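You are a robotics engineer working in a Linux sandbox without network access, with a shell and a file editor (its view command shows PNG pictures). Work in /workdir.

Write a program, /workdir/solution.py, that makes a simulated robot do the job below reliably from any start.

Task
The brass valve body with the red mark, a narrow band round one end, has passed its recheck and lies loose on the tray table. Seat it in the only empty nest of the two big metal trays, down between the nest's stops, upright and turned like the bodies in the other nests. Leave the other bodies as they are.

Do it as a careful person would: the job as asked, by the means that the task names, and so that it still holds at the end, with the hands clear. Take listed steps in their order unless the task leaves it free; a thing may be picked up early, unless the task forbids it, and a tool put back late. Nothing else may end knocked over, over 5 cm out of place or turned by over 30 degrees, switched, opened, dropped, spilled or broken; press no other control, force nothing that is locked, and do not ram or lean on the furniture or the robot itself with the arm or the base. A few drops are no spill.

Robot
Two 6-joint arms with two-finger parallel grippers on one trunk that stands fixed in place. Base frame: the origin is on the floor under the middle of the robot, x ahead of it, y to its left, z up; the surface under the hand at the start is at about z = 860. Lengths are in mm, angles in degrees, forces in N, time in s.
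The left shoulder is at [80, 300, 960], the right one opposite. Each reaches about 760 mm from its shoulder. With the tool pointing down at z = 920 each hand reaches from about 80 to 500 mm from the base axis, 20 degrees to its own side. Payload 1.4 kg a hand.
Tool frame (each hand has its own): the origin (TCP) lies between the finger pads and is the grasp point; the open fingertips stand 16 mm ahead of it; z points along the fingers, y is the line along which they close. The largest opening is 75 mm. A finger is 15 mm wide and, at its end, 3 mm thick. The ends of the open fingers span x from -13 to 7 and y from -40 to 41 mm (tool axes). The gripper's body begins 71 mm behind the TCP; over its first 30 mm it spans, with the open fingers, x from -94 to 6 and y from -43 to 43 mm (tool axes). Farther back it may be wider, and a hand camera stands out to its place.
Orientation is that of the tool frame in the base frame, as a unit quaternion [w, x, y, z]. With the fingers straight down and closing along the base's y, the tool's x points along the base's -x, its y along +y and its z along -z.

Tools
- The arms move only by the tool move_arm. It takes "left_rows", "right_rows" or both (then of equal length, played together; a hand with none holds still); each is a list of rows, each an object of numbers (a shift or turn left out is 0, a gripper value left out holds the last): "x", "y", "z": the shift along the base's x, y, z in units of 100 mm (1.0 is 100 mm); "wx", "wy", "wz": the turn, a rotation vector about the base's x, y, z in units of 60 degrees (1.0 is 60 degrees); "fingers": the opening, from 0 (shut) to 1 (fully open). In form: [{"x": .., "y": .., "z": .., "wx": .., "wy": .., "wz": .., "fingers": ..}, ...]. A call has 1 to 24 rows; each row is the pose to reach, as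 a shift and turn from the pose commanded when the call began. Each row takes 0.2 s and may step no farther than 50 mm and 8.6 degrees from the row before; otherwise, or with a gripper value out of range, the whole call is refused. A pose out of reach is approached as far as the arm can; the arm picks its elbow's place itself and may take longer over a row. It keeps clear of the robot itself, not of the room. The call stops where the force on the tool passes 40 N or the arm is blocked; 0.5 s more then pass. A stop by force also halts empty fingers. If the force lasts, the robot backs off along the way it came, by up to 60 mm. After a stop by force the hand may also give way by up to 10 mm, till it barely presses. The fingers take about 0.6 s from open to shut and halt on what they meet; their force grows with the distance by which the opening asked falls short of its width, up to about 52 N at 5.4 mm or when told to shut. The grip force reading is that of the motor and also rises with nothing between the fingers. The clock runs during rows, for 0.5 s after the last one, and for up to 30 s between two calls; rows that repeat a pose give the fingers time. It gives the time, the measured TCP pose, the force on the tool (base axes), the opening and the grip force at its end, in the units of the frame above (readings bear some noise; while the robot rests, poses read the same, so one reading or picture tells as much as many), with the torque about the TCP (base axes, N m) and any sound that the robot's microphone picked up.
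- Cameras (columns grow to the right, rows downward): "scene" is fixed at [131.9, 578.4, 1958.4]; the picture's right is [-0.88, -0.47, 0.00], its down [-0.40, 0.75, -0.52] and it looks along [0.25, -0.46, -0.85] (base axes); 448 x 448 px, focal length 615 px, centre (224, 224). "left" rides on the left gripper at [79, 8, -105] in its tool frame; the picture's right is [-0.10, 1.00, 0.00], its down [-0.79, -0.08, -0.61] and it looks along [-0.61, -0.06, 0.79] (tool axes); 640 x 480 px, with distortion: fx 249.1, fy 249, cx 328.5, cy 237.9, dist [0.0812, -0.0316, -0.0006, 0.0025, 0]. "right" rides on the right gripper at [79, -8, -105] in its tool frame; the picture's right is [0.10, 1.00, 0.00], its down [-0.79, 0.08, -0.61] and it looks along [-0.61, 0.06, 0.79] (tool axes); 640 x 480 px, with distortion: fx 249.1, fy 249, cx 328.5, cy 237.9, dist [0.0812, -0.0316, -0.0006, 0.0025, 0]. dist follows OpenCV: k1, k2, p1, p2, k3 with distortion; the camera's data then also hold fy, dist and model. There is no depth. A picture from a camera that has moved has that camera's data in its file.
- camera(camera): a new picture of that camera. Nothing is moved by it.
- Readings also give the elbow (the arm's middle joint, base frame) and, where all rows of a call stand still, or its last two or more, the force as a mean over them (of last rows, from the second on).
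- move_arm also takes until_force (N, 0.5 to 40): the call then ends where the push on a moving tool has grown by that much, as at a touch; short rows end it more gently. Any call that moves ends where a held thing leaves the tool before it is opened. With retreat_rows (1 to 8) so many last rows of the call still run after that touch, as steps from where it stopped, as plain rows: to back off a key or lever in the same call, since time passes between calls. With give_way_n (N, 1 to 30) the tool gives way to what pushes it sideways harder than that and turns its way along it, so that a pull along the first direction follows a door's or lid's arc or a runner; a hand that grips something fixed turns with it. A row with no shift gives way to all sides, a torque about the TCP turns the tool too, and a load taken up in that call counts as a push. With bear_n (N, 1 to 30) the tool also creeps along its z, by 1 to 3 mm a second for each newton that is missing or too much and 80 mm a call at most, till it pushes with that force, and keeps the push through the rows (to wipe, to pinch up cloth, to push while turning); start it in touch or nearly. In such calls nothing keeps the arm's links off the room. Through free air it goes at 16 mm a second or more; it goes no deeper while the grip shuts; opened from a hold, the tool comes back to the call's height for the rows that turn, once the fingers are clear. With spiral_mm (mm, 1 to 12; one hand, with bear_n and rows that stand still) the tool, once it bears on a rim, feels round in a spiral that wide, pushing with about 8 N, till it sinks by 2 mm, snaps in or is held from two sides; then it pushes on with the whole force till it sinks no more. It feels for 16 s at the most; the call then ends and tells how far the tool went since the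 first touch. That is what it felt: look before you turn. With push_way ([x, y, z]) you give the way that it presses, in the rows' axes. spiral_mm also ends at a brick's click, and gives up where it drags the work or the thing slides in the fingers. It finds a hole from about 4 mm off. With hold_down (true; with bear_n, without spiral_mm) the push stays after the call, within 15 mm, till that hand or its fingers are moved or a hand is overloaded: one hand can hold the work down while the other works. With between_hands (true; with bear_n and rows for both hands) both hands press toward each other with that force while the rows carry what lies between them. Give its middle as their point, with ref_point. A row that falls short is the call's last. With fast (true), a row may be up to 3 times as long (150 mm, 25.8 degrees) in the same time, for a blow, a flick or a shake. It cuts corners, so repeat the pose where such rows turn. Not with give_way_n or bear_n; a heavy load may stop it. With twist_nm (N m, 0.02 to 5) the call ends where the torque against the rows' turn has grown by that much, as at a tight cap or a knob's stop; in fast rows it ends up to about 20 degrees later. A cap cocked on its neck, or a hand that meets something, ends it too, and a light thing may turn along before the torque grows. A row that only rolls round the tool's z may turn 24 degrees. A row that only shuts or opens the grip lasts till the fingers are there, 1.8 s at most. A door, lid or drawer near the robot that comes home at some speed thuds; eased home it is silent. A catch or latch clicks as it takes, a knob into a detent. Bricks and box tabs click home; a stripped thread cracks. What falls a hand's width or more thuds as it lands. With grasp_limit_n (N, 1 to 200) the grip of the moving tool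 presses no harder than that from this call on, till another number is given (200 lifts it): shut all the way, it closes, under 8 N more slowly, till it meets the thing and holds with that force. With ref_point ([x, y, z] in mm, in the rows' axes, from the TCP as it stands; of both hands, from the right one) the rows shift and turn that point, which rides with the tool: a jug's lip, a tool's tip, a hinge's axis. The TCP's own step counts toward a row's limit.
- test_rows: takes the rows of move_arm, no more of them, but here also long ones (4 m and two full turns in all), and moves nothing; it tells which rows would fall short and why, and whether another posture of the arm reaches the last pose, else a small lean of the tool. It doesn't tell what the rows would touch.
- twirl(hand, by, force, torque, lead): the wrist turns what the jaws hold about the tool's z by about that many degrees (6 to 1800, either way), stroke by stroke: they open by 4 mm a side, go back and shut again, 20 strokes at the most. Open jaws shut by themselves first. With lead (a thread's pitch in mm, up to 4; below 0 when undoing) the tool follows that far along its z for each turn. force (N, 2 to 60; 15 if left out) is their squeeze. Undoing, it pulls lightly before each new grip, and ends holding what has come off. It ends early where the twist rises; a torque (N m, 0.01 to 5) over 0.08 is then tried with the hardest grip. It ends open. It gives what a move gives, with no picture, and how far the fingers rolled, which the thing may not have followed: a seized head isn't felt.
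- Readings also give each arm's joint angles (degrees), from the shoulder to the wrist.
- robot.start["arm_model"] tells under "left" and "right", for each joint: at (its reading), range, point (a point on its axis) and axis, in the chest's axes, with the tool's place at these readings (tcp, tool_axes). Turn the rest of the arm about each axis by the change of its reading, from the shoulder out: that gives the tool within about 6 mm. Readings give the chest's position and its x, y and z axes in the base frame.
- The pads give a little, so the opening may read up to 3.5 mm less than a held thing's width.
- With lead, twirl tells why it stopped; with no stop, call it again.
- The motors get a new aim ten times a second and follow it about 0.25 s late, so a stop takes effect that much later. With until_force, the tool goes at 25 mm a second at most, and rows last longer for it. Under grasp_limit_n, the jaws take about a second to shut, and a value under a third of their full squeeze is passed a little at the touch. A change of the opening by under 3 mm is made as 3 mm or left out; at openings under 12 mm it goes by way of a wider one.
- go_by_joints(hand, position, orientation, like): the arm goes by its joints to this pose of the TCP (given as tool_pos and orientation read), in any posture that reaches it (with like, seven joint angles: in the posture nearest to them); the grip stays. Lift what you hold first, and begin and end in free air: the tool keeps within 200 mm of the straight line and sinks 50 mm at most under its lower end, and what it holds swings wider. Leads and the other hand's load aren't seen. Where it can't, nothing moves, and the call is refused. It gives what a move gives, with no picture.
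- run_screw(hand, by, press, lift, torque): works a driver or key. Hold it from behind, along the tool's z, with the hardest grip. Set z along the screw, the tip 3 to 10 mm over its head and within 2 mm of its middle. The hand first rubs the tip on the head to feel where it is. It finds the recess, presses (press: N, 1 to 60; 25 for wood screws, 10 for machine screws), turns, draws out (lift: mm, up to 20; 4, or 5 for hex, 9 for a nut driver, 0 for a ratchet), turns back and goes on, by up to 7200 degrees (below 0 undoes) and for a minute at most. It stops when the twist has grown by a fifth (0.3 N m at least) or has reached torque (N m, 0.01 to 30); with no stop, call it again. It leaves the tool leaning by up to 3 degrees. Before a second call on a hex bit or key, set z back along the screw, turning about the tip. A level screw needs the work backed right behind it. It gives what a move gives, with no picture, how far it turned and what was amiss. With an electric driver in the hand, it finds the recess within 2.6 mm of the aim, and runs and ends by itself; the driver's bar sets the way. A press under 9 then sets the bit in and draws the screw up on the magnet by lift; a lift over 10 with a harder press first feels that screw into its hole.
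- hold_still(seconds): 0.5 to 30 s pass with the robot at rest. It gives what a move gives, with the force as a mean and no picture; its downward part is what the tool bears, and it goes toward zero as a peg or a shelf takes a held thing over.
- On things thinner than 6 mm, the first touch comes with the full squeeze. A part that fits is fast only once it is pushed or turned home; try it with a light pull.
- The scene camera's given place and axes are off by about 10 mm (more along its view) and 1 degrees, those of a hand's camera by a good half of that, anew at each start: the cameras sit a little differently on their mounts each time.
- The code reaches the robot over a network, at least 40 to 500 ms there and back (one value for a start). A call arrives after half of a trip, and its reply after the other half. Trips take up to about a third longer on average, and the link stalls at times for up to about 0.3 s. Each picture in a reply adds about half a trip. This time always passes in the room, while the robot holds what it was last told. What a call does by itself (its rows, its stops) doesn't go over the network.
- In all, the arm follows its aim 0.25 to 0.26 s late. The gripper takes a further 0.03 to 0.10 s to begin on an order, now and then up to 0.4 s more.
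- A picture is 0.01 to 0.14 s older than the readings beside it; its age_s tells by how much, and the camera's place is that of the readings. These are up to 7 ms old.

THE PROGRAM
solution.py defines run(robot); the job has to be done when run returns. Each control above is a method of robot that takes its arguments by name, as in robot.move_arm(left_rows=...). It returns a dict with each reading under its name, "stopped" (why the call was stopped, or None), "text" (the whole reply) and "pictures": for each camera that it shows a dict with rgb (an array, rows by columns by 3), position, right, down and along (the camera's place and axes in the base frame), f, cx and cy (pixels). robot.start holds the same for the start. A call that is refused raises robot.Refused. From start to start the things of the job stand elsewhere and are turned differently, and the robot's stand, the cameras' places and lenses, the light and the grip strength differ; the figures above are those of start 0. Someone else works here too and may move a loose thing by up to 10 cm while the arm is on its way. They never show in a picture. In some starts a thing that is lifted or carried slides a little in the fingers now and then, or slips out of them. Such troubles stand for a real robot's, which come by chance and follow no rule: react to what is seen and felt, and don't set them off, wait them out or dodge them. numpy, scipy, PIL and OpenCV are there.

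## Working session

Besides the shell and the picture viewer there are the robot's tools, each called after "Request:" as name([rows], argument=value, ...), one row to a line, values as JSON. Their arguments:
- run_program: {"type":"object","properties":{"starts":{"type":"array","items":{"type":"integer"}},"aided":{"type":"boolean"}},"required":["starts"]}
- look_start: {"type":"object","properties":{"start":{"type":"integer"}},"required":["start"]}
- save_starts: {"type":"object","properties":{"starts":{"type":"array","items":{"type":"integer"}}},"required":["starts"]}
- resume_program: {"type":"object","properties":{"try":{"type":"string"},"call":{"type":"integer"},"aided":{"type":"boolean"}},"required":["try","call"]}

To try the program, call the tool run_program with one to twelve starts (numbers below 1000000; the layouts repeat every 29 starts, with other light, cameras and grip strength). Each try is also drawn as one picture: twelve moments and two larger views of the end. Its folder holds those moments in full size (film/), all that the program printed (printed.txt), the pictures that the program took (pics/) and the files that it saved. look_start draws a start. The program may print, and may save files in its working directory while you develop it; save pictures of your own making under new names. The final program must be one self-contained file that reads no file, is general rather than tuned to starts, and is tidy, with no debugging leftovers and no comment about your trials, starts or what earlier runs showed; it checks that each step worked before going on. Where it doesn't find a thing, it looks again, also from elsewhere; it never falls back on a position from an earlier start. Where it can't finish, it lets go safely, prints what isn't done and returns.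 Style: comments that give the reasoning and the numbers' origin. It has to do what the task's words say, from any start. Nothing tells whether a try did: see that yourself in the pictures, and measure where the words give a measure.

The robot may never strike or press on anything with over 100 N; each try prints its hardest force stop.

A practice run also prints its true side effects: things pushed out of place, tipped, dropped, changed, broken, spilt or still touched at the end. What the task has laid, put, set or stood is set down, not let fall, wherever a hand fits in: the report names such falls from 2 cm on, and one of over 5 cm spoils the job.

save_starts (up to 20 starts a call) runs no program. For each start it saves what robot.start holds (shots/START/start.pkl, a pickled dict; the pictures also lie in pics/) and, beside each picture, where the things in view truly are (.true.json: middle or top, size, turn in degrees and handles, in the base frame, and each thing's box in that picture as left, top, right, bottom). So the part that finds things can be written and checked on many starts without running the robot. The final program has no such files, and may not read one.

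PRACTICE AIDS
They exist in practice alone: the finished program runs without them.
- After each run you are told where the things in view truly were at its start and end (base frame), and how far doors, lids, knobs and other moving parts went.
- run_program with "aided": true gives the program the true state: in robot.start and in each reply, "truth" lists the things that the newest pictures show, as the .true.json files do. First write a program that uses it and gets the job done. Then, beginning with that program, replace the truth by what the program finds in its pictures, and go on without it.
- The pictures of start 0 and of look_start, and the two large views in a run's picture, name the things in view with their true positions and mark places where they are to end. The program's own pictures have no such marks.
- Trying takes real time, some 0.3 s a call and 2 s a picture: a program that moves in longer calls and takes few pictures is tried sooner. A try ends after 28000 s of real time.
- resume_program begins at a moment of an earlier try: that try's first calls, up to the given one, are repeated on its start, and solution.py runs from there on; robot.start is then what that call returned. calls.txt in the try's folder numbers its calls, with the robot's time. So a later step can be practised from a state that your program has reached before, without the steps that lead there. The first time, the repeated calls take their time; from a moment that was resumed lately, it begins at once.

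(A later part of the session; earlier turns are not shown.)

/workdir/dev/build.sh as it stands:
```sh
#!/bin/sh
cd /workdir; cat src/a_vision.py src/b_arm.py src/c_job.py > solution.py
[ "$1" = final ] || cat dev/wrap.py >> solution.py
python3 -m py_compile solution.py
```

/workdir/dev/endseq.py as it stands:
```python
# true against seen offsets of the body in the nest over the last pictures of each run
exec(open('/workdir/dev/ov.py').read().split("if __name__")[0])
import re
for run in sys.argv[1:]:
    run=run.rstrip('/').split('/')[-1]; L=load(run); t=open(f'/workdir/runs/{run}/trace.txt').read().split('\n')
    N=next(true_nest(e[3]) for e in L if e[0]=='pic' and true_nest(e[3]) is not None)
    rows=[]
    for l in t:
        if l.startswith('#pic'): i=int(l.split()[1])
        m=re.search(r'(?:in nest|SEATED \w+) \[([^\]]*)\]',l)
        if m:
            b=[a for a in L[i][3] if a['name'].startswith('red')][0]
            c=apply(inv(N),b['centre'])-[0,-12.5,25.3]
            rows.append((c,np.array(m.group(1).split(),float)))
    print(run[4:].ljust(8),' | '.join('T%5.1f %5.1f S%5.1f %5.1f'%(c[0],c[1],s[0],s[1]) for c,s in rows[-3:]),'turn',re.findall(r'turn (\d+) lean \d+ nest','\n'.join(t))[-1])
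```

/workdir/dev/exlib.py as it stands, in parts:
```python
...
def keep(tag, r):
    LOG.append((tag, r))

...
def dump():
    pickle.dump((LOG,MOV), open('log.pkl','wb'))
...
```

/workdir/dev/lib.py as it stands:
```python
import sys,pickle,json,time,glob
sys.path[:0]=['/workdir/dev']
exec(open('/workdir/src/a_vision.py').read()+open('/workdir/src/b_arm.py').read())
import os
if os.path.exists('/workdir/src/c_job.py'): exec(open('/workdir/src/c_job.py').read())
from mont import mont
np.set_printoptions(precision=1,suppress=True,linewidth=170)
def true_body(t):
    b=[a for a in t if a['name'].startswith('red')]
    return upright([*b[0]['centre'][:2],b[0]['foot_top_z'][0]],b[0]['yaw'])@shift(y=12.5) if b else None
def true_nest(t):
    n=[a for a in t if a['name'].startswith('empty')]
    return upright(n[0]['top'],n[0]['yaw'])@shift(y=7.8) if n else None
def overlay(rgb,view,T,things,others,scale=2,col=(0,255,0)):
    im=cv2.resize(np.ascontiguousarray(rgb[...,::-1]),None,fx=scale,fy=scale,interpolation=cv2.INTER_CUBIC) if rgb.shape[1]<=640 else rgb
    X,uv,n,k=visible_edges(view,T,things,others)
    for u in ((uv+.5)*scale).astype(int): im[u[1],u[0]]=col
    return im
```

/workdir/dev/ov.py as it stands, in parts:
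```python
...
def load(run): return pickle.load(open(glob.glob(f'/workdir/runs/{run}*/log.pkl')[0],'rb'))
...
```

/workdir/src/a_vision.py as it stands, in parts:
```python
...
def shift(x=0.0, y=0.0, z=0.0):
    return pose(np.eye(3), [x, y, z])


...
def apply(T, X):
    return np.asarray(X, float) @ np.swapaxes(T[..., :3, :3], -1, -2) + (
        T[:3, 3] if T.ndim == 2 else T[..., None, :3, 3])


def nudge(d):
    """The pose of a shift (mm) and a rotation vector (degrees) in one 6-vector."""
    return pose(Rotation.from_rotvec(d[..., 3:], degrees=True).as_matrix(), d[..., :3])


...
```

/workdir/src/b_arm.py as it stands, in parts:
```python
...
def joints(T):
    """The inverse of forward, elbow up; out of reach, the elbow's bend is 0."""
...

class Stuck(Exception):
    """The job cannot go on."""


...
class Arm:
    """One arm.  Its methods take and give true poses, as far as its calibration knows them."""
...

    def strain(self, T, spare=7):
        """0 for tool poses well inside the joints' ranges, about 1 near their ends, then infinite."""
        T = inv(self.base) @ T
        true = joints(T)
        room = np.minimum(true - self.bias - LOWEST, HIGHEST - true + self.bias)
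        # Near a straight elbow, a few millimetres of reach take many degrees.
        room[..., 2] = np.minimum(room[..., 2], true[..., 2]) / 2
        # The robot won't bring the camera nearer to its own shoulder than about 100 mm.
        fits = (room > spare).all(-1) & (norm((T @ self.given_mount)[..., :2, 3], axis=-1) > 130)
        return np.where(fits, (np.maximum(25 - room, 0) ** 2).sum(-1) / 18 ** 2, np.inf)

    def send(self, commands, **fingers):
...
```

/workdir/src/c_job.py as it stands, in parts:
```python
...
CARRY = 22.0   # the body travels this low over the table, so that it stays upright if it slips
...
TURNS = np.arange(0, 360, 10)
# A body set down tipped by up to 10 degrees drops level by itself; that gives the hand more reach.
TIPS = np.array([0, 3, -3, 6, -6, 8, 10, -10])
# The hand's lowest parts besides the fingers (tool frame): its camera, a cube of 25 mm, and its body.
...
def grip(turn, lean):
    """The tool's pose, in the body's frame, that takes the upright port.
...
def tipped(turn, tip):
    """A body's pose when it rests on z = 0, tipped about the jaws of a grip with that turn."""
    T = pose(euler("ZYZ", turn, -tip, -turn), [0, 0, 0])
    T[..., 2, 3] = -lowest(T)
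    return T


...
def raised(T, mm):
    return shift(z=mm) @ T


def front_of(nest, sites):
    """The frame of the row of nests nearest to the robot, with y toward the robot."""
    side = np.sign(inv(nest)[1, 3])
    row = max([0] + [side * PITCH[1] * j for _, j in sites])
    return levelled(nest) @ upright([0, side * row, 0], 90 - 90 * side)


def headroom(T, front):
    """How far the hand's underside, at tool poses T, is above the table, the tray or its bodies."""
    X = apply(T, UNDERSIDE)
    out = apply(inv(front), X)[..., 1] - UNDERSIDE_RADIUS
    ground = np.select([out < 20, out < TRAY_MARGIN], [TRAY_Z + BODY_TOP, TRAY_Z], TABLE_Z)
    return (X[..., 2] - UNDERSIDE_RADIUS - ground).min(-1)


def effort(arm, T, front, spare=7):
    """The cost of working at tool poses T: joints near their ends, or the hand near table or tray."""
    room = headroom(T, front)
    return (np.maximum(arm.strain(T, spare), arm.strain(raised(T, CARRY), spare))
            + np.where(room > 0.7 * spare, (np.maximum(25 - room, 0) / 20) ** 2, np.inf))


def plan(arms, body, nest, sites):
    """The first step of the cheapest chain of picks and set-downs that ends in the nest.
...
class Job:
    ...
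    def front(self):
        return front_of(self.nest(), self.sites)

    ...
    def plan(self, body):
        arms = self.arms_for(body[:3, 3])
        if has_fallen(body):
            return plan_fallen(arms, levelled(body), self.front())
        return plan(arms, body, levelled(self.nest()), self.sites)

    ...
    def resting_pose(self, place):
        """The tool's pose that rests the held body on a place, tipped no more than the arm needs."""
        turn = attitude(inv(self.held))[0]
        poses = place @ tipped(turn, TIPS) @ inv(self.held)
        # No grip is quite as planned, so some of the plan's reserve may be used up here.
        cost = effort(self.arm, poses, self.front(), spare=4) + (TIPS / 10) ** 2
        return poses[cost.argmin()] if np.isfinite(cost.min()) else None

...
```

Request:
run_program(starts=[59,53,41,68,80,86,88,61], aided=true)

```text
start 59: the program ran to its end; ended at 114 s after 44 calls; force stops 0; side effects: none; picture: runs/019_start59/film.png
truly, at the start (base frame, mm): red-marked valve body middle [459.0, -65.0, 885.0], turned 47.0 degrees; empty tray nest top [741.0, 11.0, 880.0], turned 90.0 degrees; brass valve body middle [746.0, -268.0, 905.0], turned 92.0 degrees; brass valve body middle [746.0, -451.0, 905.0], turned 90.0 degrees; brass valve body middle [746.0, -128.0, 905.0], turned 91.0 degrees; brass valve body middle [790.0, -381.0, 905.0], turned 91.0 degrees; brass valve body middle [790.0, -199.0, 905.0], turned 89.0 degrees; brass valve body middle [835.0, -269.0, 905.0], turned 88.0 degrees; brass valve body middle [790.0, -522.0, 905.0], turned 89.0 degrees; brass valve body middle [790.0, 81.0, 905.0], turned 92.0 degrees; brass valve body middle [746.0, -592.0, 905.0], turned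 88.0 degrees
truly, at the end (base frame, mm): red-marked valve body middle [746.0, 15.0, 905.0], turned 91.0 degrees; empty tray nest top [741.0, 11.0, 880.0], turned 90.0 degrees
The marked body is seated in the nest.
picks 1 pics 14 ['SEATED True [ 2.7 -2.  -0.1 -0.1  0.2  0.9]']

start 53: the program ran to its end; ended at 124 s after 41 calls; force stops 0; side effects: none; picture: runs/019_start53/film.png
truly, at the start (base frame, mm): red-marked valve body middle [444.0, -14.0, 885.0], turned 10.0 degrees; empty tray nest top [691.0, -39.0, 880.0], turned 90.0 degrees; brass valve body middle [696.0, -318.0, 905.0], turned 92.0 degrees; brass valve body middle [696.0, -178.0, 905.0], turned 91.0 degrees; brass valve body middle [740.0, -249.0, 905.0], turned 89.0 degrees; brass valve body middle [696.0, -501.0, 905.0], turned 90.0 degrees; brass valve body middle [740.0, -431.0, 905.0], turned 91.0 degrees; brass valve body middle [785.0, -319.0, 905.0], turned 88.0 degrees; brass valve body middle [740.0, -109.0, 905.0], turned 91.0 degrees; brass valve body middle [785.0, -180.0, 905.0], turned 89.0 degrees; brass valve body middle [830.0, -250.0, 905.0], turned 88.0 degrees; brass valve body middle [785.0, -501.0, 905.0], turned 92.0 degrees; brass valve body middle [740.0, -572.0, 905.0], turned 89.0 degrees; brass valve body middle [740.0, 31.0, 905.0], turned 92.0 degrees; brass valve body middle [830.0, -432.0, 905.0], turned 91.0 degrees; brass valve body middle [696.0, -642.0, 905.0], turned 88.0 degrees
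truly, at the end (base frame, mm): red-marked valve body middle [695.0, -42.0, 905.0], turned 90.0 degrees; empty tray nest top [691.0, -39.0, 880.0], turned 90.0 degrees; brass valve body middle [696.0, -318.0, 905.0], turned 92.0 degrees; brass valve body middle [696.0, -501.0, 905.0], turned 90.0 degrees
The marked body is seated in the nest.
picks 1 pics 14 ['SEATED True [-1.7 -1.  -0.1  0.   0.1 -0.4]']

start 41: the program ran to its end; ended at 148 s after 73 calls; force stops 0; side effects: none; picture: runs/019_start41/film.png
truly, at the start (base frame, mm): red-marked valve body middle [385.0, 60.0, 885.0], turned -41.0 degrees; empty tray nest top [641.0, 11.0, 880.0], turned 90.0 degrees; brass valve body middle [646.0, -268.0, 905.0], turned 92.0 degrees; brass valve body middle [646.0, -451.0, 905.0], turned 90.0 degrees; brass valve body middle [646.0, -128.0, 905.0], turned 91.0 degrees; brass valve body middle [690.0, -199.0, 905.0], turned 89.0 degrees; brass valve body middle [690.0, -522.0, 905.0], turned 89.0 degrees; brass valve body middle [690.0, 81.0, 905.0], turned 92.0 degrees; brass valve body middle [735.0, -451.0, 905.0], turned 92.0 degrees; brass valve body middle [735.0, -130.0, 905.0], turned 89.0 degrees; brass valve body middle [646.0, -592.0, 905.0], turned 88.0 degrees; brass valve body middle [690.0, -59.0, 905.0], turned 91.0 degrees; brass valve body middle [780.0, -200.0, 905.0], turned 88.0 degrees; brass valve body middle [824.0, -268.0, 905.0], turned 92.0 degrees; brass valve body middle [780.0, -522.0, 905.0], turned 89.0 degrees; brass valve body middle [780.0, 80.0, 905.0], turned 89.0 degrees
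truly, at the end (base frame, mm): red-marked valve body middle [648.0, 12.0, 905.0], turned 91.0 degrees; empty tray nest top [641.0, 11.0, 880.0], turned 90.0 degrees; brass valve body middle [646.0, -451.0, 905.0], turned 90.0 degrees; brass valve body middle [646.0, -268.0, 905.0], turned 92.0 degrees; brass valve body middle [690.0, -381.0, 905.0], turned 91.0 degrees; brass valve body middle [646.0, -592.0, 905.0], turned 88.0 degrees; brass valve body middle [690.0, -522.0, 905.0], turned 89.0 degrees; brass valve body middle [646.0, -128.0, 905.0], turned 91.0 degrees; brass valve body middle [690.0, -199.0, 905.0], turned 89.0 degrees; brass valve body middle [735.0, -451.0, 905.0], turned 92.0 degrees
The marked body is seated in the nest.
picks 2 pics 22 ['SEATED True [ 1.1 -1.6  0.7  0.1 -0.3  1.5]']

start 68: the program ran to its end; ended at 183 s after 73 calls; force stops 0; side effects: none; picture: runs/019_start68/film.png
truly, at the start (base frame, mm): red-marked valve body middle [521.0, -70.0, 885.0], turned -78.0 degrees; empty tray nest top [641.0, 11.0, 880.0], turned 90.0 degrees; brass valve body middle [646.0, -451.0, 905.0], turned 90.0 degrees; brass valve body middle [646.0, -128.0, 905.0], turned 91.0 degrees; brass valve body middle [690.0, -199.0, 905.0], turned 89.0 degrees; brass valve body middle [690.0, 81.0, 905.0], turned 92.0 degrees; brass valve body middle [690.0, -522.0, 905.0], turned 89.0 degrees; brass valve body middle [735.0, -451.0, 905.0], turned 92.0 degrees; brass valve body middle [735.0, -130.0, 905.0], turned 89.0 degrees; brass valve body middle [690.0, -59.0, 905.0], turned 91.0 degrees; brass valve body middle [646.0, -592.0, 905.0], turned 88.0 degrees; brass valve body middle [780.0, -200.0, 905.0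], turned 88.0 degrees; brass valve body middle [824.0, -268.0, 905.0], turned 92.0 degrees; brass valve body middle [780.0, 80.0, 905.0], turned 89.0 degrees; brass valve body middle [780.0, -522.0, 905.0], turned 89.0 degrees; brass valve body middle [735.0, 11.0, 905.0], turned 91.0 degrees
truly, at the end (base frame, mm): red-marked valve body middle [647.0, 7.0, 905.0], turned 90.0 degrees; empty tray nest top [641.0, 11.0, 880.0], turned 90.0 degrees; brass valve body middle [646.0, -451.0, 905.0], turned 90.0 degrees; brass valve body middle [690.0, -381.0, 905.0], turned 91.0 degrees; brass valve body middle [646.0, -592.0, 905.0], turned 88.0 degrees; brass valve body middle [690.0, -522.0, 905.0], turned 89.0 degrees; brass valve body middle [646.0, -128.0, 905.0], turned 91.0 degrees; brass valve body middle [690.0, -199.0, 905.0], turned 89.0 degrees
The marked body is seated in the nest.
picks 2 pics 22 ['SEATED True [-2.4 -2.  -0.1 -0.1  0.1 -0.1]']

start 80: the program ran to its end; ended at 183 s after 69 calls; force stops 0; side effects: none; picture: runs/019_start80/film.png
truly, at the start (base frame, mm): red-marked valve body middle [514.0, -180.0, 885.0], turned 36.0 degrees; empty tray nest top [658.0, 108.0, 880.0], turned 135.0 degrees; brass valve body middle [643.0, 192.0, 905.0], turned 137.0 degrees; brass valve body middle [707.0, 254.0, 905.0], turned 134.0 degrees; brass valve body middle [724.0, 174.0, 905.0], turned 136.0 degrees; brass valve body middle [770.0, 318.0, 905.0], turned 134.0 degrees; brass valve body middle [787.0, 237.0, 905.0], turned 136.0 degrees; brass valve body middle [742.0, 93.0, 905.0], turned 136.0 degrees; brass valve body middle [805.0, 156.0, 905.0], turned 135.0 degrees; brass valve body middle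 [833.0, 381.0, 905.0], turned 134.0 degrees; brass valve body middle [850.0, 300.0, 905.0], turned 137.0 degrees
truly, at the end (base frame, mm): red-marked valve body middle [662.0, 112.0, 905.0], turned 135.0 degrees; empty tray nest top [658.0, 108.0, 880.0], turned 135.0 degrees; brass valve body middle [643.0, 192.0, 905.0], turned 137.0 degrees; brass valve body middle [707.0, 254.0, 905.0], turned 134.0 degrees
The marked body is seated in the nest.
picks 2 pics 19 ['SEATED True [-0.5 -1.4  0.1  0.3  0.2 -0.1]']

start 86: the program ran to its end; ended at 155 s after 65 calls; force stops 0; side effects: none; picture: runs/019_start86/film.png
truly, at the start (base frame, mm): red-marked valve body middle [619.0, -147.0, 885.0], turned -35.0 degrees; empty tray nest top [658.0, 178.0, 880.0], turned 135.0 degrees; brass valve body middle [643.0, 263.0, 905.0], turned 137.0 degrees; brass valve body middle [707.0, 325.0, 905.0], turned 134.0 degrees; brass valve body middle [724.0, 245.0, 905.0], turned 136.0 degrees; brass valve body middle [742.0, 163.0, 905.0], turned 136.0 degrees; brass valve body middle [770.0, 388.0, 905.0], turned 134.0 degrees; brass valve body middle [787.0, 308.0, 905.0], turned 136.0 degrees; brass valve body middle [805.0, 227.0, 905.0], turned 135.0 degrees; brass valve body middle [759.0, 83.0, 905.0], turned 136.0 degrees
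truly, at the end (base frame, mm): red-marked valve body middle [660.0, 184.0, 905.0], turned 135.0 degrees; empty tray nest top [658.0, 178.0, 880.0], turned 135.0 degrees; brass valve body middle [643.0, 263.0, 905.0], turned 137.0 degrees; brass valve body middle [707.0, 325.0, 905.0], turned 134.0 degrees
The marked body is seated in the nest.
picks 2 pics 18 ['SEATED True [ 1.1 -1.3 -0.3  0.3  0.2 -0.3]']

start 88: the program ran to its end; ended at 102 s after 40 calls; force stops 0; side effects: none; picture: runs/019_start88/film.png
truly, at the start (base frame, mm): red-marked valve body middle [459.0, -65.0, 885.0], turned 47.0 degrees; empty tray nest top [741.0, 11.0, 880.0], turned 90.0 degrees; brass valve body middle [746.0, -268.0, 905.0], turned 92.0 degrees; brass valve body middle [746.0, -451.0, 905.0], turned 90.0 degrees; brass valve body middle [746.0, -128.0, 905.0], turned 91.0 degrees; brass valve body middle [790.0, -381.0, 905.0], turned 91.0 degrees; brass valve body middle [790.0, -199.0, 905.0], turned 89.0 degrees; brass valve body middle [835.0, -269.0, 905.0], turned 88.0 degrees; brass valve body middle [790.0, -522.0, 905.0], turned 89.0 degrees; brass valve body middle [790.0, 81.0, 905.0], turned 92.0 degrees; brass valve body middle [746.0, -592.0, 905.0], turned 88.0 degrees
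truly, at the end (base frame, mm): red-marked valve body middle [745.0, 13.0, 905.0], turned 91.0 degrees; empty tray nest top [741.0, 11.0, 880.0], turned 90.0 degrees
The marked body is seated in the nest.
picks 1 pics 12 ['SEATED True [ 1.3 -0.8 -0.2 -0.1 -0.2  0.5]']

start 61: the program ran to its end; ended at 126 s after 40 calls; force stops 0; side effects: none; picture: runs/019_start61/film.png
truly, at the start (base frame, mm): red-marked valve body middle [471.0, -125.0, 885.0], turned 67.0 degrees; empty tray nest top [691.0, 11.0, 880.0], turned 90.0 degrees; brass valve body middle [696.0, -268.0, 905.0], turned 92.0 degrees; brass valve body middle [696.0, -451.0, 905.0], turned 90.0 degrees; brass valve body middle [696.0, -128.0, 905.0], turned 91.0 degrees; brass valve body middle [740.0, -381.0, 905.0], turned 91.0 degrees; brass valve body middle [740.0, -199.0, 905.0], turned 89.0 degrees; brass valve body middle [785.0, -269.0, 905.0], turned 88.0 degrees; brass valve body middle [740.0, -522.0, 905.0], turned 89.0 degrees; brass valve body middle [740.0, 81.0, 905.0], turned 92.0 degrees; brass valve body middle [785.0, -451.0, 905.0], turned 92.0 degrees; brass valve body middle [696.0, -592.0, 905.0], turned 88.0 degrees; brass valve body middle [740.0, -59.0, 905.0], turned 91.0 degrees; brass valve body middle [785.0, -130.0, 905.0], turned 89.0 degrees; brass valve body middle [830.0, -382.0, 905.0], turned 91.0 degrees; brass valve body middle [830.0, -200.0, 905.0], turned 88.0 degrees
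truly, at the end (base frame, mm): red-marked valve body middle [695.0, 7.0, 905.0], turned 90.0 degrees; empty tray nest top [691.0, 11.0, 880.0], turned 90.0 degrees; brass valve body middle [696.0, -451.0, 905.0], turned 90.0 degrees; brass valve body middle [696.0, -268.0, 905.0], turned 92.0 degrees; brass valve body middle [740.0, -381.0, 905.0], turned 91.0 degrees
The marked body is seated in the nest.
picks 1 pics 13 ['SEATED True [-2.3 -0.5 -0.1 -0.1  0.1 -0.7]']
```

```bash
cd /workdir; python3 dev/endseq.py runs/019*; sed -n '/in nest/,$p' runs/019_start59/trace.txt | grep -v "calib\|tray\|held" | tail -22 | head -17 | cut -c1-190
```

```text
start41  T  1.0  -2.3 S  0.9  -2.3 | T  1.0  -2.3 S  0.9  -2.0 | T  1.0  -2.3 S  1.1  -1.6 turn 250
start53  T -3.0   0.7 S  0.4  -2.3 | T -4.0   1.7 S -0.5  -1.0 | T -3.0   0.7 S -1.7  -1.0 turn 320
start59  T  6.0   1.7 S  2.2  -3.1 | T  6.0   2.7 S  2.8  -1.6 | T  4.0  -0.3 S  2.7  -2.0 turn 240
start61  T -1.0   2.7 S -0.5   0.8 | T -4.0   2.7 S -1.2  -0.9 | T -4.0   0.7 S -2.3  -0.5 turn 290
start68  T -4.0  -0.3 S -1.9  -1.8 | T -4.0  -0.3 S -0.9  -2.7 | T -4.0  -1.3 S -2.4  -2.0 turn 320
start80  T -0.7  -0.2 S -0.9  -0.3 | T  0.0  -1.0 S -0.8  -1.1 | T  0.0  -1.0 S -0.5  -1.4 turn 210
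start86  T  0.0  -1.0 S -1.3  -1.1 | T  2.8  -1.0 S  0.7  -1.1 | T  2.8  -1.0 S  1.1  -1.3 turn 230
start88  T  0.0   2.7 S -0.1  -1.4 | T  2.0   2.7 S  1.3  -1.5 | T  2.0   0.7 S  1.3  -0.8 turn 250
  move l [735.5  22.1 931.8] [-28.6  70.3] err [ 0.7 -1.5  7.5] 0.7 q [-21.  68.  20.  22.   8.   2.] drift [-0.   0.1  0.3 -0.1 -0.2  0. ] w 27.9 F [-4.4, 0.7, -3.8] 
  move l [735.5  22.1 927.8] [-28.6  70.3] err [0.6 1.1 0.8] 0.6 q [-21.  68.  24.  19.   8.   2.] drift [-0.1  0.1 -0.3  0.5 -0.1  0. ] w 27.9 F [5.2, -1.8, -1.8] 
  move l [735.5  22.1 924.8] [-28.6  70.3] err [-0.8 -1.6  1.2] 0.4 q [-21.  69.  22.  20.   8.   2.] drift [-0.   0.   0.1  0.1 -0.2  0. ] w 27.9 F [-8.2, 3.3, -1.6] 
  move l [735.5  22.1 920.8] [-28.6  70.3] err [1.4 1.2 3.6] 0.6 q [-21.  68.  24.  18.   8.   2.] drift [-0.   0.   0.1  0.1 -0.2  0. ] w 27.9 F [8.8, -3.7, -1.8] press
  move l [735.5  22.1 920.8] [-28.6  70.3] err [ 0.6 -0.7  2. ] 0.5 q [-21.  68.  24.  18.   8.   2.] drift [-0.   0.   0.1  0.1 -0.2  0. ] w 27.9 F [-8.3, 3.8, -0.8] press
  bear -0.5 [735.6  22.2 921.5] [-28.5   1.5  70.2]
#pic 44 call 34 left ([744.0, 17.0, 910.0], 91.0, 10)
  HOLD [ 3.6  5.8 40. ] [-120.1    1.1   61.9] in nest [ 2.4 -2.   4.  -7.7  3.8  0.9]
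  move l [733.8  19.6 922.3] [-28.5  70.3] err [1.  1.3 1. ] 0.3 q [-21.  68.  23.  19.   7.   2.] drift [-0.   0.   0.1  0.1 -0.2  0. ] w 27.9 F [7.8, -3.2, 0.0] press
#pic 48 call 36 left ([744.0, 17.0, 910.0], 91.0, 10)
  HOLD [ 3.9  6.4 39.8] [-119.9    0.9   61.7] in nest [ 2.2 -3.1  4.2 -8.1  3.6  1. ]
  move l [732.   18.5 922.7] [-28.4  70.4] err [1.7 2.3 0.1] 0.2 q [-21.  68.  25.  18.   7.   2.] drift [-0.   0.   0.1  0.1 -0.2  0. ] w 27.9 F [10.0, -2.2, -0.4] press
#pic 52 call 38 left ([743.0, 17.0, 910.0], 91.0, 10)
  HOLD [ 3.5  4.5 40.2] [-120.4    0.    60. ] in nest [  2.8  -1.6   3.9 -10.2   3.7   1.7]
  bear 0.0 [734.1  20.9 922.1] [-28.3   2.   70.7]
  fingers 1 74.4 0.0 [733.7  21.1 922.9]
  move l [691.3  43.8 970.6] [-28.3  70.6] err [-0.6 -0.2 -1.9] 0.3 q [-21.  49.  51.  12.   7.   3.] drift [ 0.   0.  -0.1  0.2  0.   0. ] w 74.4 F [6.8, -4.2, 0.2] 
```

View /workdir/runs/019_start68/film.png

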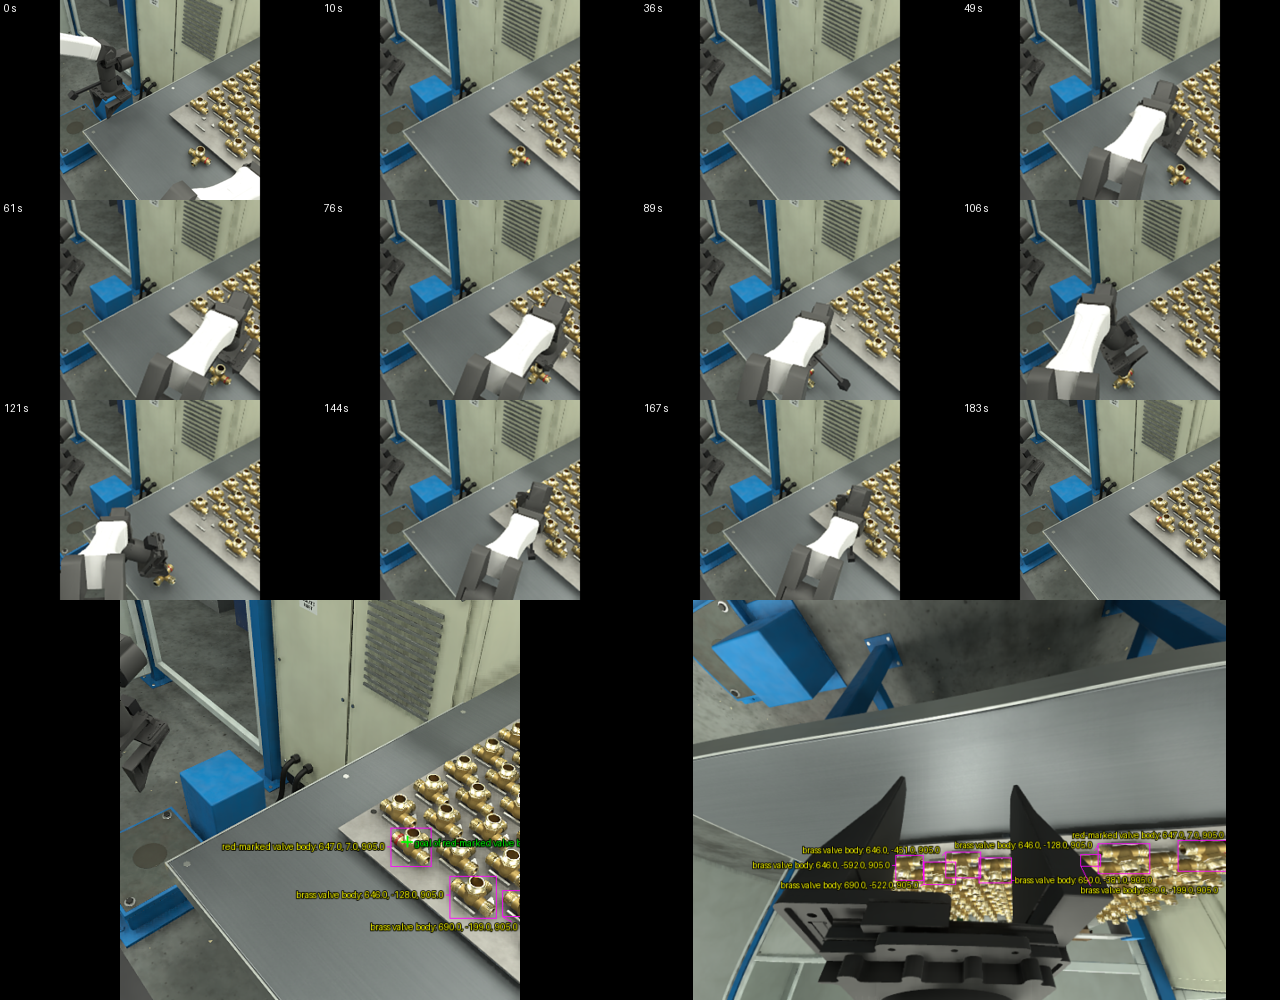

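```bash
cd /workdir; cat > dev/bias.py <<'E'
exec(open('/workdir/dev/ov.py').read().split("if __name__")[0])
import re
R=[]; keep=[]
for run in sys.argv[1:]:
    run=run.rstrip('/').split('/')[-1]
    if run=='015_start21': continue
    L=load(run); t=open(f'/workdir/runs/{run}/trace.txt').read().split('\n')
    N=next(true_nest(e[3]) for e in L if e[0]=='pic' and true_nest(e[3]) is not None)
    rows=[]
    for l in t:
        if l.startswith('#pic'): i=int(l.split()[1])
        m=re.search(r'HOLD \[[^\]]*\] \[([^\]]*)\] in nest \[([^\]]*)\]',l)
        if m:
            s=np.array(m.group(2).split(),float); at=np.array(m.group(1).split(),float)
            b=[a for a in L[i][3] if a['name'].startswith('red')][0]
            if norm(s[:2])>10: continue
            S=apply(nudge(s),[0,-12.5,25.3]); c=apply(inv(N),b['centre'])
            d=np.array([np.cos(np.radians(at[0])),np.sin(np.radians(at[0]))]); e=(c-S)
            rows.append([e[:2]@d,e[0]*-d[1]+e[1]*d[0],e[2],at[0]%360,at[2],b['tilt']])
            keep.append((run,i,L[i],L[i+1],L[i+2],c,b))
    if rows: R.append((run[4:],len(rows),*np.mean(rows,0),np.std(rows,0)[0]))
for r in sorted(R,key=lambda r:r[2]): print('%-8s n%d along %5.1f across %5.1f z %4.1f turn %3.0f lean %2.0f tilt %2.0f sd %.1f'%r)
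pickle.dump(keep,open('/workdir/dev/nestviews.pkl','wb'))
E
python3 dev/bias.py runs/015* runs/016* runs/017* runs/018* runs/019*
```

```text
start27  n4 along  -3.3 across   0.3 z  0.5 turn 241 lean 59 tilt  3 sd 0.4
start24  n5 along  -3.1 across  -1.7 z  0.1 turn 314 lean 60 tilt  5 sd 3.2
start16  n3 along  -2.6 across   0.3 z  0.0 turn 240 lean 60 tilt  3 sd 0.3
start20  n4 along  -2.4 across  -2.1 z -1.4 turn 311 lean 72 tilt  6 sd 1.4
start30  n2 along  -1.6 across   0.7 z -0.6 turn 241 lean 60 tilt 10 sd 0.2
start25  n4 along  -1.6 across   0.0 z  0.1 turn 271 lean 54 tilt  2 sd 0.3
start26  n6 along  -1.5 across  -0.8 z -0.5 turn 310 lean 57 tilt  3 sd 1.0
start31  n3 along  -1.5 across  -0.6 z  0.1 turn 302 lean 58 tilt  4 sd 0.6
start86  n3 along  -1.5 across   0.9 z -0.2 turn 227 lean 52 tilt  1 sd 0.5
start53  n4 along  -1.4 across  -0.7 z -0.8 turn 316 lean 56 tilt  6 sd 0.4
start19  n2 along  -1.3 across   0.1 z -0.1 turn 226 lean 50 tilt  2 sd 0.5
start59  n4 along  -1.1 across   1.1 z -0.7 turn 240 lean 61 tilt 10 sd 0.6
start68  n4 along  -0.9 across  -1.1 z -0.6 turn 316 lean 55 tilt  4 sd 0.5
start15  n2 along  -0.8 across  -0.0 z -0.1 turn 251 lean 57 tilt  6 sd 0.2
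start23  n2 along  -0.8 across  -0.5 z -0.4 turn 302 lean 56 tilt  0 sd 0.8
start35  n3 along  -0.6 across  -0.7 z -0.5 turn 300 lean 57 tilt  0 sd 0.7
start61  n3 along  -0.5 across  -0.6 z -0.2 turn 290 lean 58 tilt  6 sd 1.3
start80  n3 along  -0.5 across   0.0 z -0.3 turn 215 lean 52 tilt  0 sd 0.4
start51  n3 along  -0.5 across  -0.1 z -0.4 turn 228 lean 55 tilt  1 sd 0.1
start39  n4 along  -0.4 across  -1.7 z -0.5 turn 316 lean 57 tilt  4 sd 1.3
start88  n2 along  -0.3 across  -0.4 z -0.3 turn 258 lean 63 tilt  8 sd 0.1
start43  n3 along  -0.1 across  -0.0 z -0.0 turn 250 lean 52 tilt  0 sd 1.1
start37  n3 along  -0.0 across  -0.3 z -0.5 turn 290 lean 56 tilt  0 sd 0.4
start21  n4 along  -0.0 across  -0.3 z -0.7 turn 249 lean 53 tilt  1 sd 0.7
start40  n9 along   0.1 across  -0.3 z -0.1 turn 290 lean 52 tilt  1 sd 0.7
start41  n5 along   0.1 across  -0.2 z  0.1 turn 254 lean 58 tilt  1 sd 0.3
start57  n3 along   0.1 across   0.5 z -0.4 turn 240 lean 52 tilt  1 sd 0.8
start1   n2 along   0.3 across  -0.3 z -0.1 turn 251 lean 60 tilt 10 sd 0.5
start17  n3 along   0.7 across   0.2 z -0.9 turn 239 lean 52 tilt  1 sd 0.8
start42  n3 along   0.7 across  -0.5 z -0.5 turn 250 lean 49 tilt  1 sd 0.7
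```

```bash
cd /workdir; python3 - <<'E'
def edit(p,pairs):
    s=open(p).read()
    for a,b in pairs:
        assert s.count(a)==1,(p,a)
        s=s.replace(a,b)
    open(p,'w').write(s)
edit('src/b_arm.py',[
('''    def strain(self, T, spare=7):
        """0 for tool poses well inside the joints' ranges, about 1 near their ends, then infinite."""
''','''    def strain(self, T):
        """The cost of tool poses by how near their joints come to the ends of their ranges."""
'''),
('''        fits = (room > spare).all(-1) & (norm((T @ self.given_mount)[..., :2, 3], axis=-1) > 130)
        return np.where(fits, (np.maximum(25 - room, 0) ** 2).sum(-1) / 18 ** 2, np.inf)
''','''        clear = norm((T @ self.given_mount)[..., :2, 3], axis=-1) > 130
        return np.where(clear, tightness(room).sum(-1), np.inf)
'''),
('''class Stuck(Exception):''','''def tightness(room):
    """The cost of having so little room, in degrees or mm: 0 from 25 on, 1 at 7, infinite under 3.

    The last bit is dear, so that plans keep it in reserve for grips that come out a little off.
    """
    return np.where(room > 3, (np.maximum(25 - room, 0) / 18) ** 2 + 1.5 * np.maximum(7 - room, 0), np.inf)


class Stuck(Exception):'''),
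])
edit('src/c_job.py',[
('''def effort(arm, T, front, spare=7):''','''def effort(arm, T, front):'''),
('''    room = headroom(T, front)
    return (np.maximum(arm.strain(T, spare), arm.strain(raised(T, CARRY), spare))
            + np.where(room > 0.7 * spare, (np.maximum(25 - room, 0) / 20) ** 2, np.inf))
''','''    return np.maximum(arm.strain(T), arm.strain(raised(T, CARRY))) + tightness(headroom(T, front))
'''),
('''        # No grip is quite as planned, so some of the plan's reserve may be used up here.
        cost = effort(self.arm, poses, self.front(), spare=4) + (TIPS / 10) ** 2
''','''        cost = effort(self.arm, poses, self.front()) + (TIPS / 10) ** 2
'''),
('''# A body set down tipped by up to 10 degrees drops level by itself; that gives the hand more reach.
TIPS = np.array([0, 3, -3, 6, -6, 8, 10, -10])''','''# A body set down a little tipped drops level by itself (it topples at 45 degrees); that gives the
# hand more reach.
TIPS = np.array([0, 3, -3, 6, -6, 8, 10, -10, 12])'''),
])
E
cat > dev/t35.py <<'E'
# how much farther could the farthest nest lie
exec(open('/workdir/dev/lib.py').read())
sites=[(i,j) for i in range(-4,2) for j in range(5) if (i+j)%2==0 and (i,j)!=(0,0)]
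s=pickle.load(open(f'shots/1/start.pkl','rb')); t=json.load(open(f'shots/1/pics/000_scene.true.json'))['things']
class R: start=s
arms=[Arm(R,'left'),Arm(R,'right')]; B,N0=true_body(t),true_nest(t)
for dx in range(0,30,3):
    N=shift(dx)@N0
    try: st=plan(arms,B,N,sites)
    except Stuck: print(dx,'STUCK'); break
    P=N@tipped(st.turn,TIPS)@grip(st.turn,st.lean); c=effort(st.arm,P,front_of(N,sites))+(TIPS/10)**2; k=c.argmin()
    print(dx,st.arm.side,st.turn,st.lean,st.spot is None,'tip',TIPS[k],'cost',c.min().round(1),'bend',joints(inv(st.arm.base)@P[k])[2].round(),'room',headroom(P[k],front_of(N,sites)).round(1))
E
export OMP_NUM_THREADS=1; python3 dev/t35.py; python3 dev/t11.py | sed 's/  */ /g' | awk '{n=gsub(/->/,"->"); printf "%s:%d ", $1, n}'; echo; python3 dev/t34.py; grep -h "seen \[7[2-6]" runs/01[789]_start{1,30,59,88}/trace.txt 2>/dev/null | sed 's/.*seen \[//' | awk '{printf "%s ", $1}'
```

```text
0 left 250 60 True tip 8 cost 1.7 bend 26.0 room 13.7
3 left 250 60 True tip 8 cost 1.9 bend 23.0 room 13.7
6 left 250 56 True tip 12 cost 2.7 bend 21.0 room 14.9
9 left 250 60 True tip 10 cost 2.5 bend 25.0 room 9.4
12 left 250 60 True tip 10 cost 2.7 bend 22.0 room 9.4
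15 left 240 60 True tip 12 cost 4.3 bend 24.0 room 6.3
18 left 240 60 True tip 12 cost 4.5 bend 21.0 room 6.3
21 left 250 60 True tip 12 cost 6.7 bend 20.0 room 5.1
24 left 250 60 True tip 12 cost 12.0 bend 16.0 room 5.1
27 STUCK
0:2 1:1 2:2 3:1 4:2 5:1 6:1 7:1 8:1 9:2 10:2 11:2 12:1 13:1 14:2 15:1 16:2 17:2 18:1 19:2 20:1 21:1 22:1 23:1 24:1 25:1 26:1 27:1 28:2 
296
741.6 746. 743.8 743.3 743.6 743.3 742.4 741.7 745.6 744.1 742.8 742.5 745.1 746.1 744.8 743.9 743.8 743.6 744.8 744.8 743.6 
```

```bash
cd /workdir; dev/build.sh final; sed -n '1,34p' solution.py; echo ......; sed -n '/^# -* planning/,/^def grip/p' solution.py; echo ......; sed -n '/    def approach/,$p' solution.py
```

```text
"""Seat the red-marked brass valve body in the empty nest of the trays.

The nest lies too far out for a hand that points straight down, so the body is
taken by its upright port with a leaning hand.  Where no single grip serves both
the body's place and the nest, the body is first set down nearer and turned.
The arms' readings are off by degrees, so every grip and every set-down is aimed
by fitting models of the body and the nests to the hand camera's pictures.

Lengths are in mm and poses are 4x4 matrices.  The body's frame has its origin
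under the upright port, on the surface that the body rests on, x toward the red
band and the branch along -y.  A nest's frame is that of a body seated in it.
"""
from collections import namedtuple
from itertools import chain

import cv2
import numpy as np
from numpy.linalg import inv, norm
from scipy.ndimage import map_coordinates, maximum_filter
from scipy.optimize import least_squares
from scipy.spatial import ConvexHull
from scipy.spatial.transform import Rotation

TABLE_Z = 860.0          # from the robot's description
TRAY_Z = TABLE_Z + 20.0  # the trays' top
# Sizes of the body and the trays, measured in calibrated close-up pictures.
BODY_TOP = 50.6          # the upright port's rim
TUBE_Z = 11.3            # the axis of the run and the branch
STOP_TOP = 8.0           # the stops leave about 5 mm round a seated body
PITCH = np.array([70.0, -44.55])  # nests lie at PITCH * (i, j), with i + j even
NEIGHBOURS = PITCH * np.array([(1, 1), (1, -1), (-1, 1), (-1, -1), (0, 2), (0, -2)])
TRAY_MARGIN = 56.0       # from the front row of nests to the tray's edge
TABLE_MARGIN = 400.0     # and to the table's edge, with 50 mm for the scene camera's error

......
# ---------------------------------------------------------------- planning

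CARRY = 22.0   # the body travels this low over the table, so that it stays upright if it slips
HOVER = 18.0   # and this low over the tray, 10 mm above the stops
GATE = 110.0   # it comes to the tray from this far in front of the first row
CLEAR = 145.0  # and is put aside this far in front of it, with room to roll 55 mm toward the tray
PORT = np.array([0, 0, 42.0])
# A body that has fallen over lies on its run and its port, and looks much like a standing one
# with port and branch swapped.  This is its pose in the frame of that look-alike.
FALLEN = upright([0, 0, 0], 180) @ turned_about(HUB, [-82, 0, 0])
# A push on its branch rolls it back.  It tips over by itself once the fingertips, 35 mm above
# the table, are 28 mm past the run.  These are their start, over the lying port, and their end.
ROLL = np.array([(0, -24, 37), (0, 50, 32)])
FINGERTIP_Z = 2 * TUBE_Z + 6  # in a grip, the fingers stay 6 mm above the tubes
LEANS = np.array([25, 35, 42, 48, 52, 56, 60, 65, 70])
TURNS = np.arange(0, 360, 10)
# A body set down a little tipped drops level by itself (it topples at 45 degrees); that gives the
# hand more reach.
TIPS = np.array([0, 3, -3, 6, -6, 8, 10, -10, 12])
# The hand's lowest parts besides the fingers (tool frame): its camera, a cube of 25 mm, and its body.
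UNDERSIDE = np.array([(79, -8, -105), (79, 8, -105), (-8, -35, -85), (-8, 35, -85), (-15, 0, -200)])
UNDERSIDE_RADIUS = 14.0

# One pick and set-down: the grip's turn against the body and its lean; spot is None for the nest.
Step = namedtuple("Step", "arm turn lean spot")


def grip(turn, lean):
......
    def approach(self, step):
        """Bring the open fingers round the part that points up; false if the body is no longer there."""
        # On a fallen body they must also clear the port, which lies 8 mm higher than the tubes.
        hold = raised(grip(step.turn, step.lean), 8 * has_fallen(self.body))
        for height in (30, 0, 0, 0):
            self.arm.settle(raised(levelled(self.body) @ hold, height), step=15 if height else 8)
            if not self.check_body():
                return False
            if near(self.arm.tool(), levelled(self.body) @ hold, 3, 3):
                break
        return True

    def roll_upright(self, step):
        """Push a fallen body's branch with the shut fingers, so that it rolls over its run and stands."""
        arm, attitude_only = self.arm, grip(step.turn, step.lean)
        tip = apply(attitude_only, [5, 0, 16])
        start, end = (levelled(self.body) @ shift(*point - tip) @ attitude_only for point in ROLL)
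        arm.move(raised(start, 25), step=10)
        arm.set_fingers(0)
        arm.settle(start, step=8, mm=1.5)
        arm.move(end, step=8, free=False)
        self.rise(arm)
        arm.set_fingers(1)

    def pick(self):
        """Shut the fingers and lift the body."""
        arm = self.arm
        # Closing draws it to the middle between the fingers.
        self.held = inv(arm.tool()) @ self.body
        self.held[1, 3] -= apply(inv(arm.tool()) @ levelled(self.body), PORT)[1]
        arm.set_fingers(0)
        arm.bear(WEIGHT)
        self.carry(raised(arm.tool(), CARRY), step=8)
        self.check_hold()

    def grips(self):
        return GRIPPED[0] < self.arm.opening < GRIPPED[1]

    def carry(self, target, step=20, mm=3.0):
        self.arm.settle(target, step, mm)
        if not self.grips():
            raise Halted("the body is not between the fingers")

    def check_hold(self, with_nest=False):
        """Measure how the body sits in the fingers now and, if asked, where the nest is."""
        arm = self.arm
        view, hand = arm.look()
        others = hand + self.tray_in(view)
        T, support, _ = trace_held(view, inv(arm.mount) @ self.held, self.held[1, :3], others)
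        if support < FAIR_SUPPORT:
            raise Halted("the body is not seen in the fingers")
        self.held = arm.mount @ T
        if with_nest:
            others = hand + placed(T, [BODY])
            fit = trace_tray(view, inv(view.pose) @ self.nest(), self.sites, others, CLOSELY)
            if fit.support < FAIR_SUPPORT:
                raise Halted("the nest is not seen")
            self.note_nest(fit.pose)

    def resting_pose(self, place):
        """The tool's pose that rests the held body on a place, tipped no more than the arm needs."""
        turn = attitude(inv(self.held))[0]
        poses = place @ tipped(turn, TIPS) @ inv(self.held)
        cost = effort(self.arm, poses, self.front()) + (TIPS / 10) ** 2
        return poses[cost.argmin()] if np.isfinite(cost.min()) else None

    def touch_down(self, target):
        """Lower the body, and hand its weight over to what it stands on.

        Going too deep would bend the soft wrist and slide the body, so the last steps are short.
        """
        for height in (10, 6, 3):
            if self.arm.tool()[2, 3] > target[2, 3] + height + 2:
                self.arm.move(raised(target, height), step=6)
        for _ in range(2):
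            if self.arm.tool()[2, 3] > target[2, 3] + 1:
                self.arm.move(raised(target, -1), step=6, free=False)
        self.arm.bear(-0.5)

    def release(self):
        """Open the fingers and draw them clear."""
        arm = self.arm
        body = arm.tool() @ self.held
        self.body = upright([*body[:2, 3], self.level_at(body[:3, 3])], yaw_of(body))
        arm.bear(0.0)
        arm.set_fingers(1)
        self.held = None
        self.rise(arm)

    def outside(self, tool, distance):
        """That tool pose, drawn straight out till the held body is so far in front of the first row."""
        short = distance - self.ahead((tool @ self.held)[:3, 3])
        return shift(*self.front()[:3, 1] * max(short, 0)) @ tool

    def set_down(self, spot=None):
        """Put the held body on the table: at spot, or else wherever it is clear of the tray."""
        arm = self.arm
        self.carry(self.outside(arm.tool(), CLEAR if spot is None else GATE))
        body = arm.tool() @ self.held
        target = None if spot is None else self.resting_pose(spot)
        if target is None and not has_fallen(body):
            target = self.resting_pose(upright([*body[:2, 3], TABLE_Z], yaw_of(body)))
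        if target is None:
            # It cannot be levelled, so it goes down as it is held.
            depth = min(lowest(body) - TABLE_Z, headroom(arm.tool(), self.front()) - 3)
            target = raised(arm.tool(), -depth)
        self.carry(raised(target, CARRY))
        self.touch_down(target)
        self.release()

    def centre_in_nest(self):
        """Slide the lowered body toward the nest's middle; true if it is down between the stops."""
        for may_slide in (True, True, False):
            self.check_hold(with_nest=True)
            T = inv(self.nest()) @ self.arm.tool() @ self.held
            # On top of a stop it would be 8 mm up.
            down, miss = lowest(T) < 3.5, T[:2, 3]
            if not (may_slide and down and norm(miss) > 2.2):
                return down and norm(miss) < 4 and abs(yaw_of(T)) < 6
            self.arm.move(shift(*self.nest()[:3, :2] @ -miss) @ self.arm.tool(), step=6, free=False)

    def seat(self):
        """Lower the held body into the nest and let go; where that fails, set it on the table."""
        arm, target = self.arm, self.resting_pose(self.nest())
        if target is None:
            return self.set_down()
        self.carry(self.outside(raised(target, HOVER), GATE))
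        self.check_hold(with_nest=True)
        for _ in range(8):
            target = self.resting_pose(self.nest())
            if target is None:
                break
            # Half of the nest's play is allowed here; the rest is for the way down.
            miss = offset(raised(target, HOVER) @ self.held, arm.tool() @ self.held)
            if norm(miss[:2]) < 2.2 and abs(miss[2]) < 8 and norm(miss[3:]) < 3:
                self.touch_down(target)
                if self.centre_in_nest():
                    return self.release()
                arm.bear(WEIGHT)
                arm.move(raised(arm.tool(), 10), step=8)
            self.carry(raised(target, HOVER), step=15, mm=2)
            self.check_hold(with_nest=True)
        return self.set_down()

    def empty_hand(self):
        """After a halt: set down what is still held, or open fingers that have lost it."""
        if self.held is not None and self.grips():
            self.set_down()
        elif self.held is not None:
            self.release()
        elif self.arm is not None and self.arm.opening < FULL_OPENING - 5:
            self.rise(self.arm)
            self.arm.set_fingers(1)

    def sits_in_nest(self):
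        """Whether the body was left at the nest, and a new picture shows it seated."""
        if self.body is None or not self.near_nest(self.body[:3, 3], 30):
            return False
        point = self.nest()[:3, 3]
        looked = self.go_look(self.arms_for(point)[0], point)
        if looked is None:
            return False
        view, hand = looked
        nest, body = inv(view.pose) @ self.nest(), inv(view.pose) @ self.body
        tray = trace_tray(view, nest, self.sites, hand + placed(body, [BODY]), CLOSELY)
        others = hand + placed(tray.pose, tray_model(self.sites))
        T, score = trace_body(view, tray.pose, others, (4, 4, 4, 3, 3, 5))
        return tray.support > FAIR_SUPPORT and score > 0 and is_seated(T, tray.pose)

    def take_step(self):
        """Find the body, and bring it one step nearer to being seated."""
        step = self.find_body()
        if not self.approach(step):
            return
        if not has_fallen(self.body):
            self.pick()
            if step.spot is None:
                self.seat()
            else:
                self.set_down(step.spot)
        elif has_room(step.spot, self.front()):
            self.roll_upright(step)
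        else:
            self.pick()
            self.set_down()

    def do(self):
        """Each round begins by looking, so a slip or a body that was moved only costs another round."""
        for _ in range(25):
            try:
                self.empty_hand()
                if not self.nest_seen:
                    self.find_nest()
                if self.sits_in_nest():
                    return
                self.take_step()
            except Halted as halt:
                print("Starting over:", halt)
        raise Stuck("it would not go into the nest")

    def finish(self):
        """Leave the hands empty and clear."""
        self.empty_hand()
        self.use(None)


def run(robot):
    job = Job(robot)
    try:
        job.do()
        print("The marked body is seated in the nest.")
    except (Stuck, Halted, robot.Refused) as trouble:
        print("Not done: the marked body is not seated;", trouble)
    try:
        job.finish()
    except (Halted, robot.Refused) as trouble:
        print("Not done: the hands are not clear;", trouble)
```

```bash
cd /workdir; ls; wc -l solution.py src/*.py; cat dev/build.sh
```

```text
__pycache__
dev
pics
runs
shots
solution.py
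src
start0
  1537 solution.py
   673 src/a_vision.py
   221 src/b_arm.py
   643 src/c_job.py
  3074 total
#!/bin/sh
cd /workdir; cat src/a_vision.py src/b_arm.py src/c_job.py > solution.py
[ "$1" = final ] || cat dev/wrap.py >> solution.py
python3 -m py_compile solution.py
```

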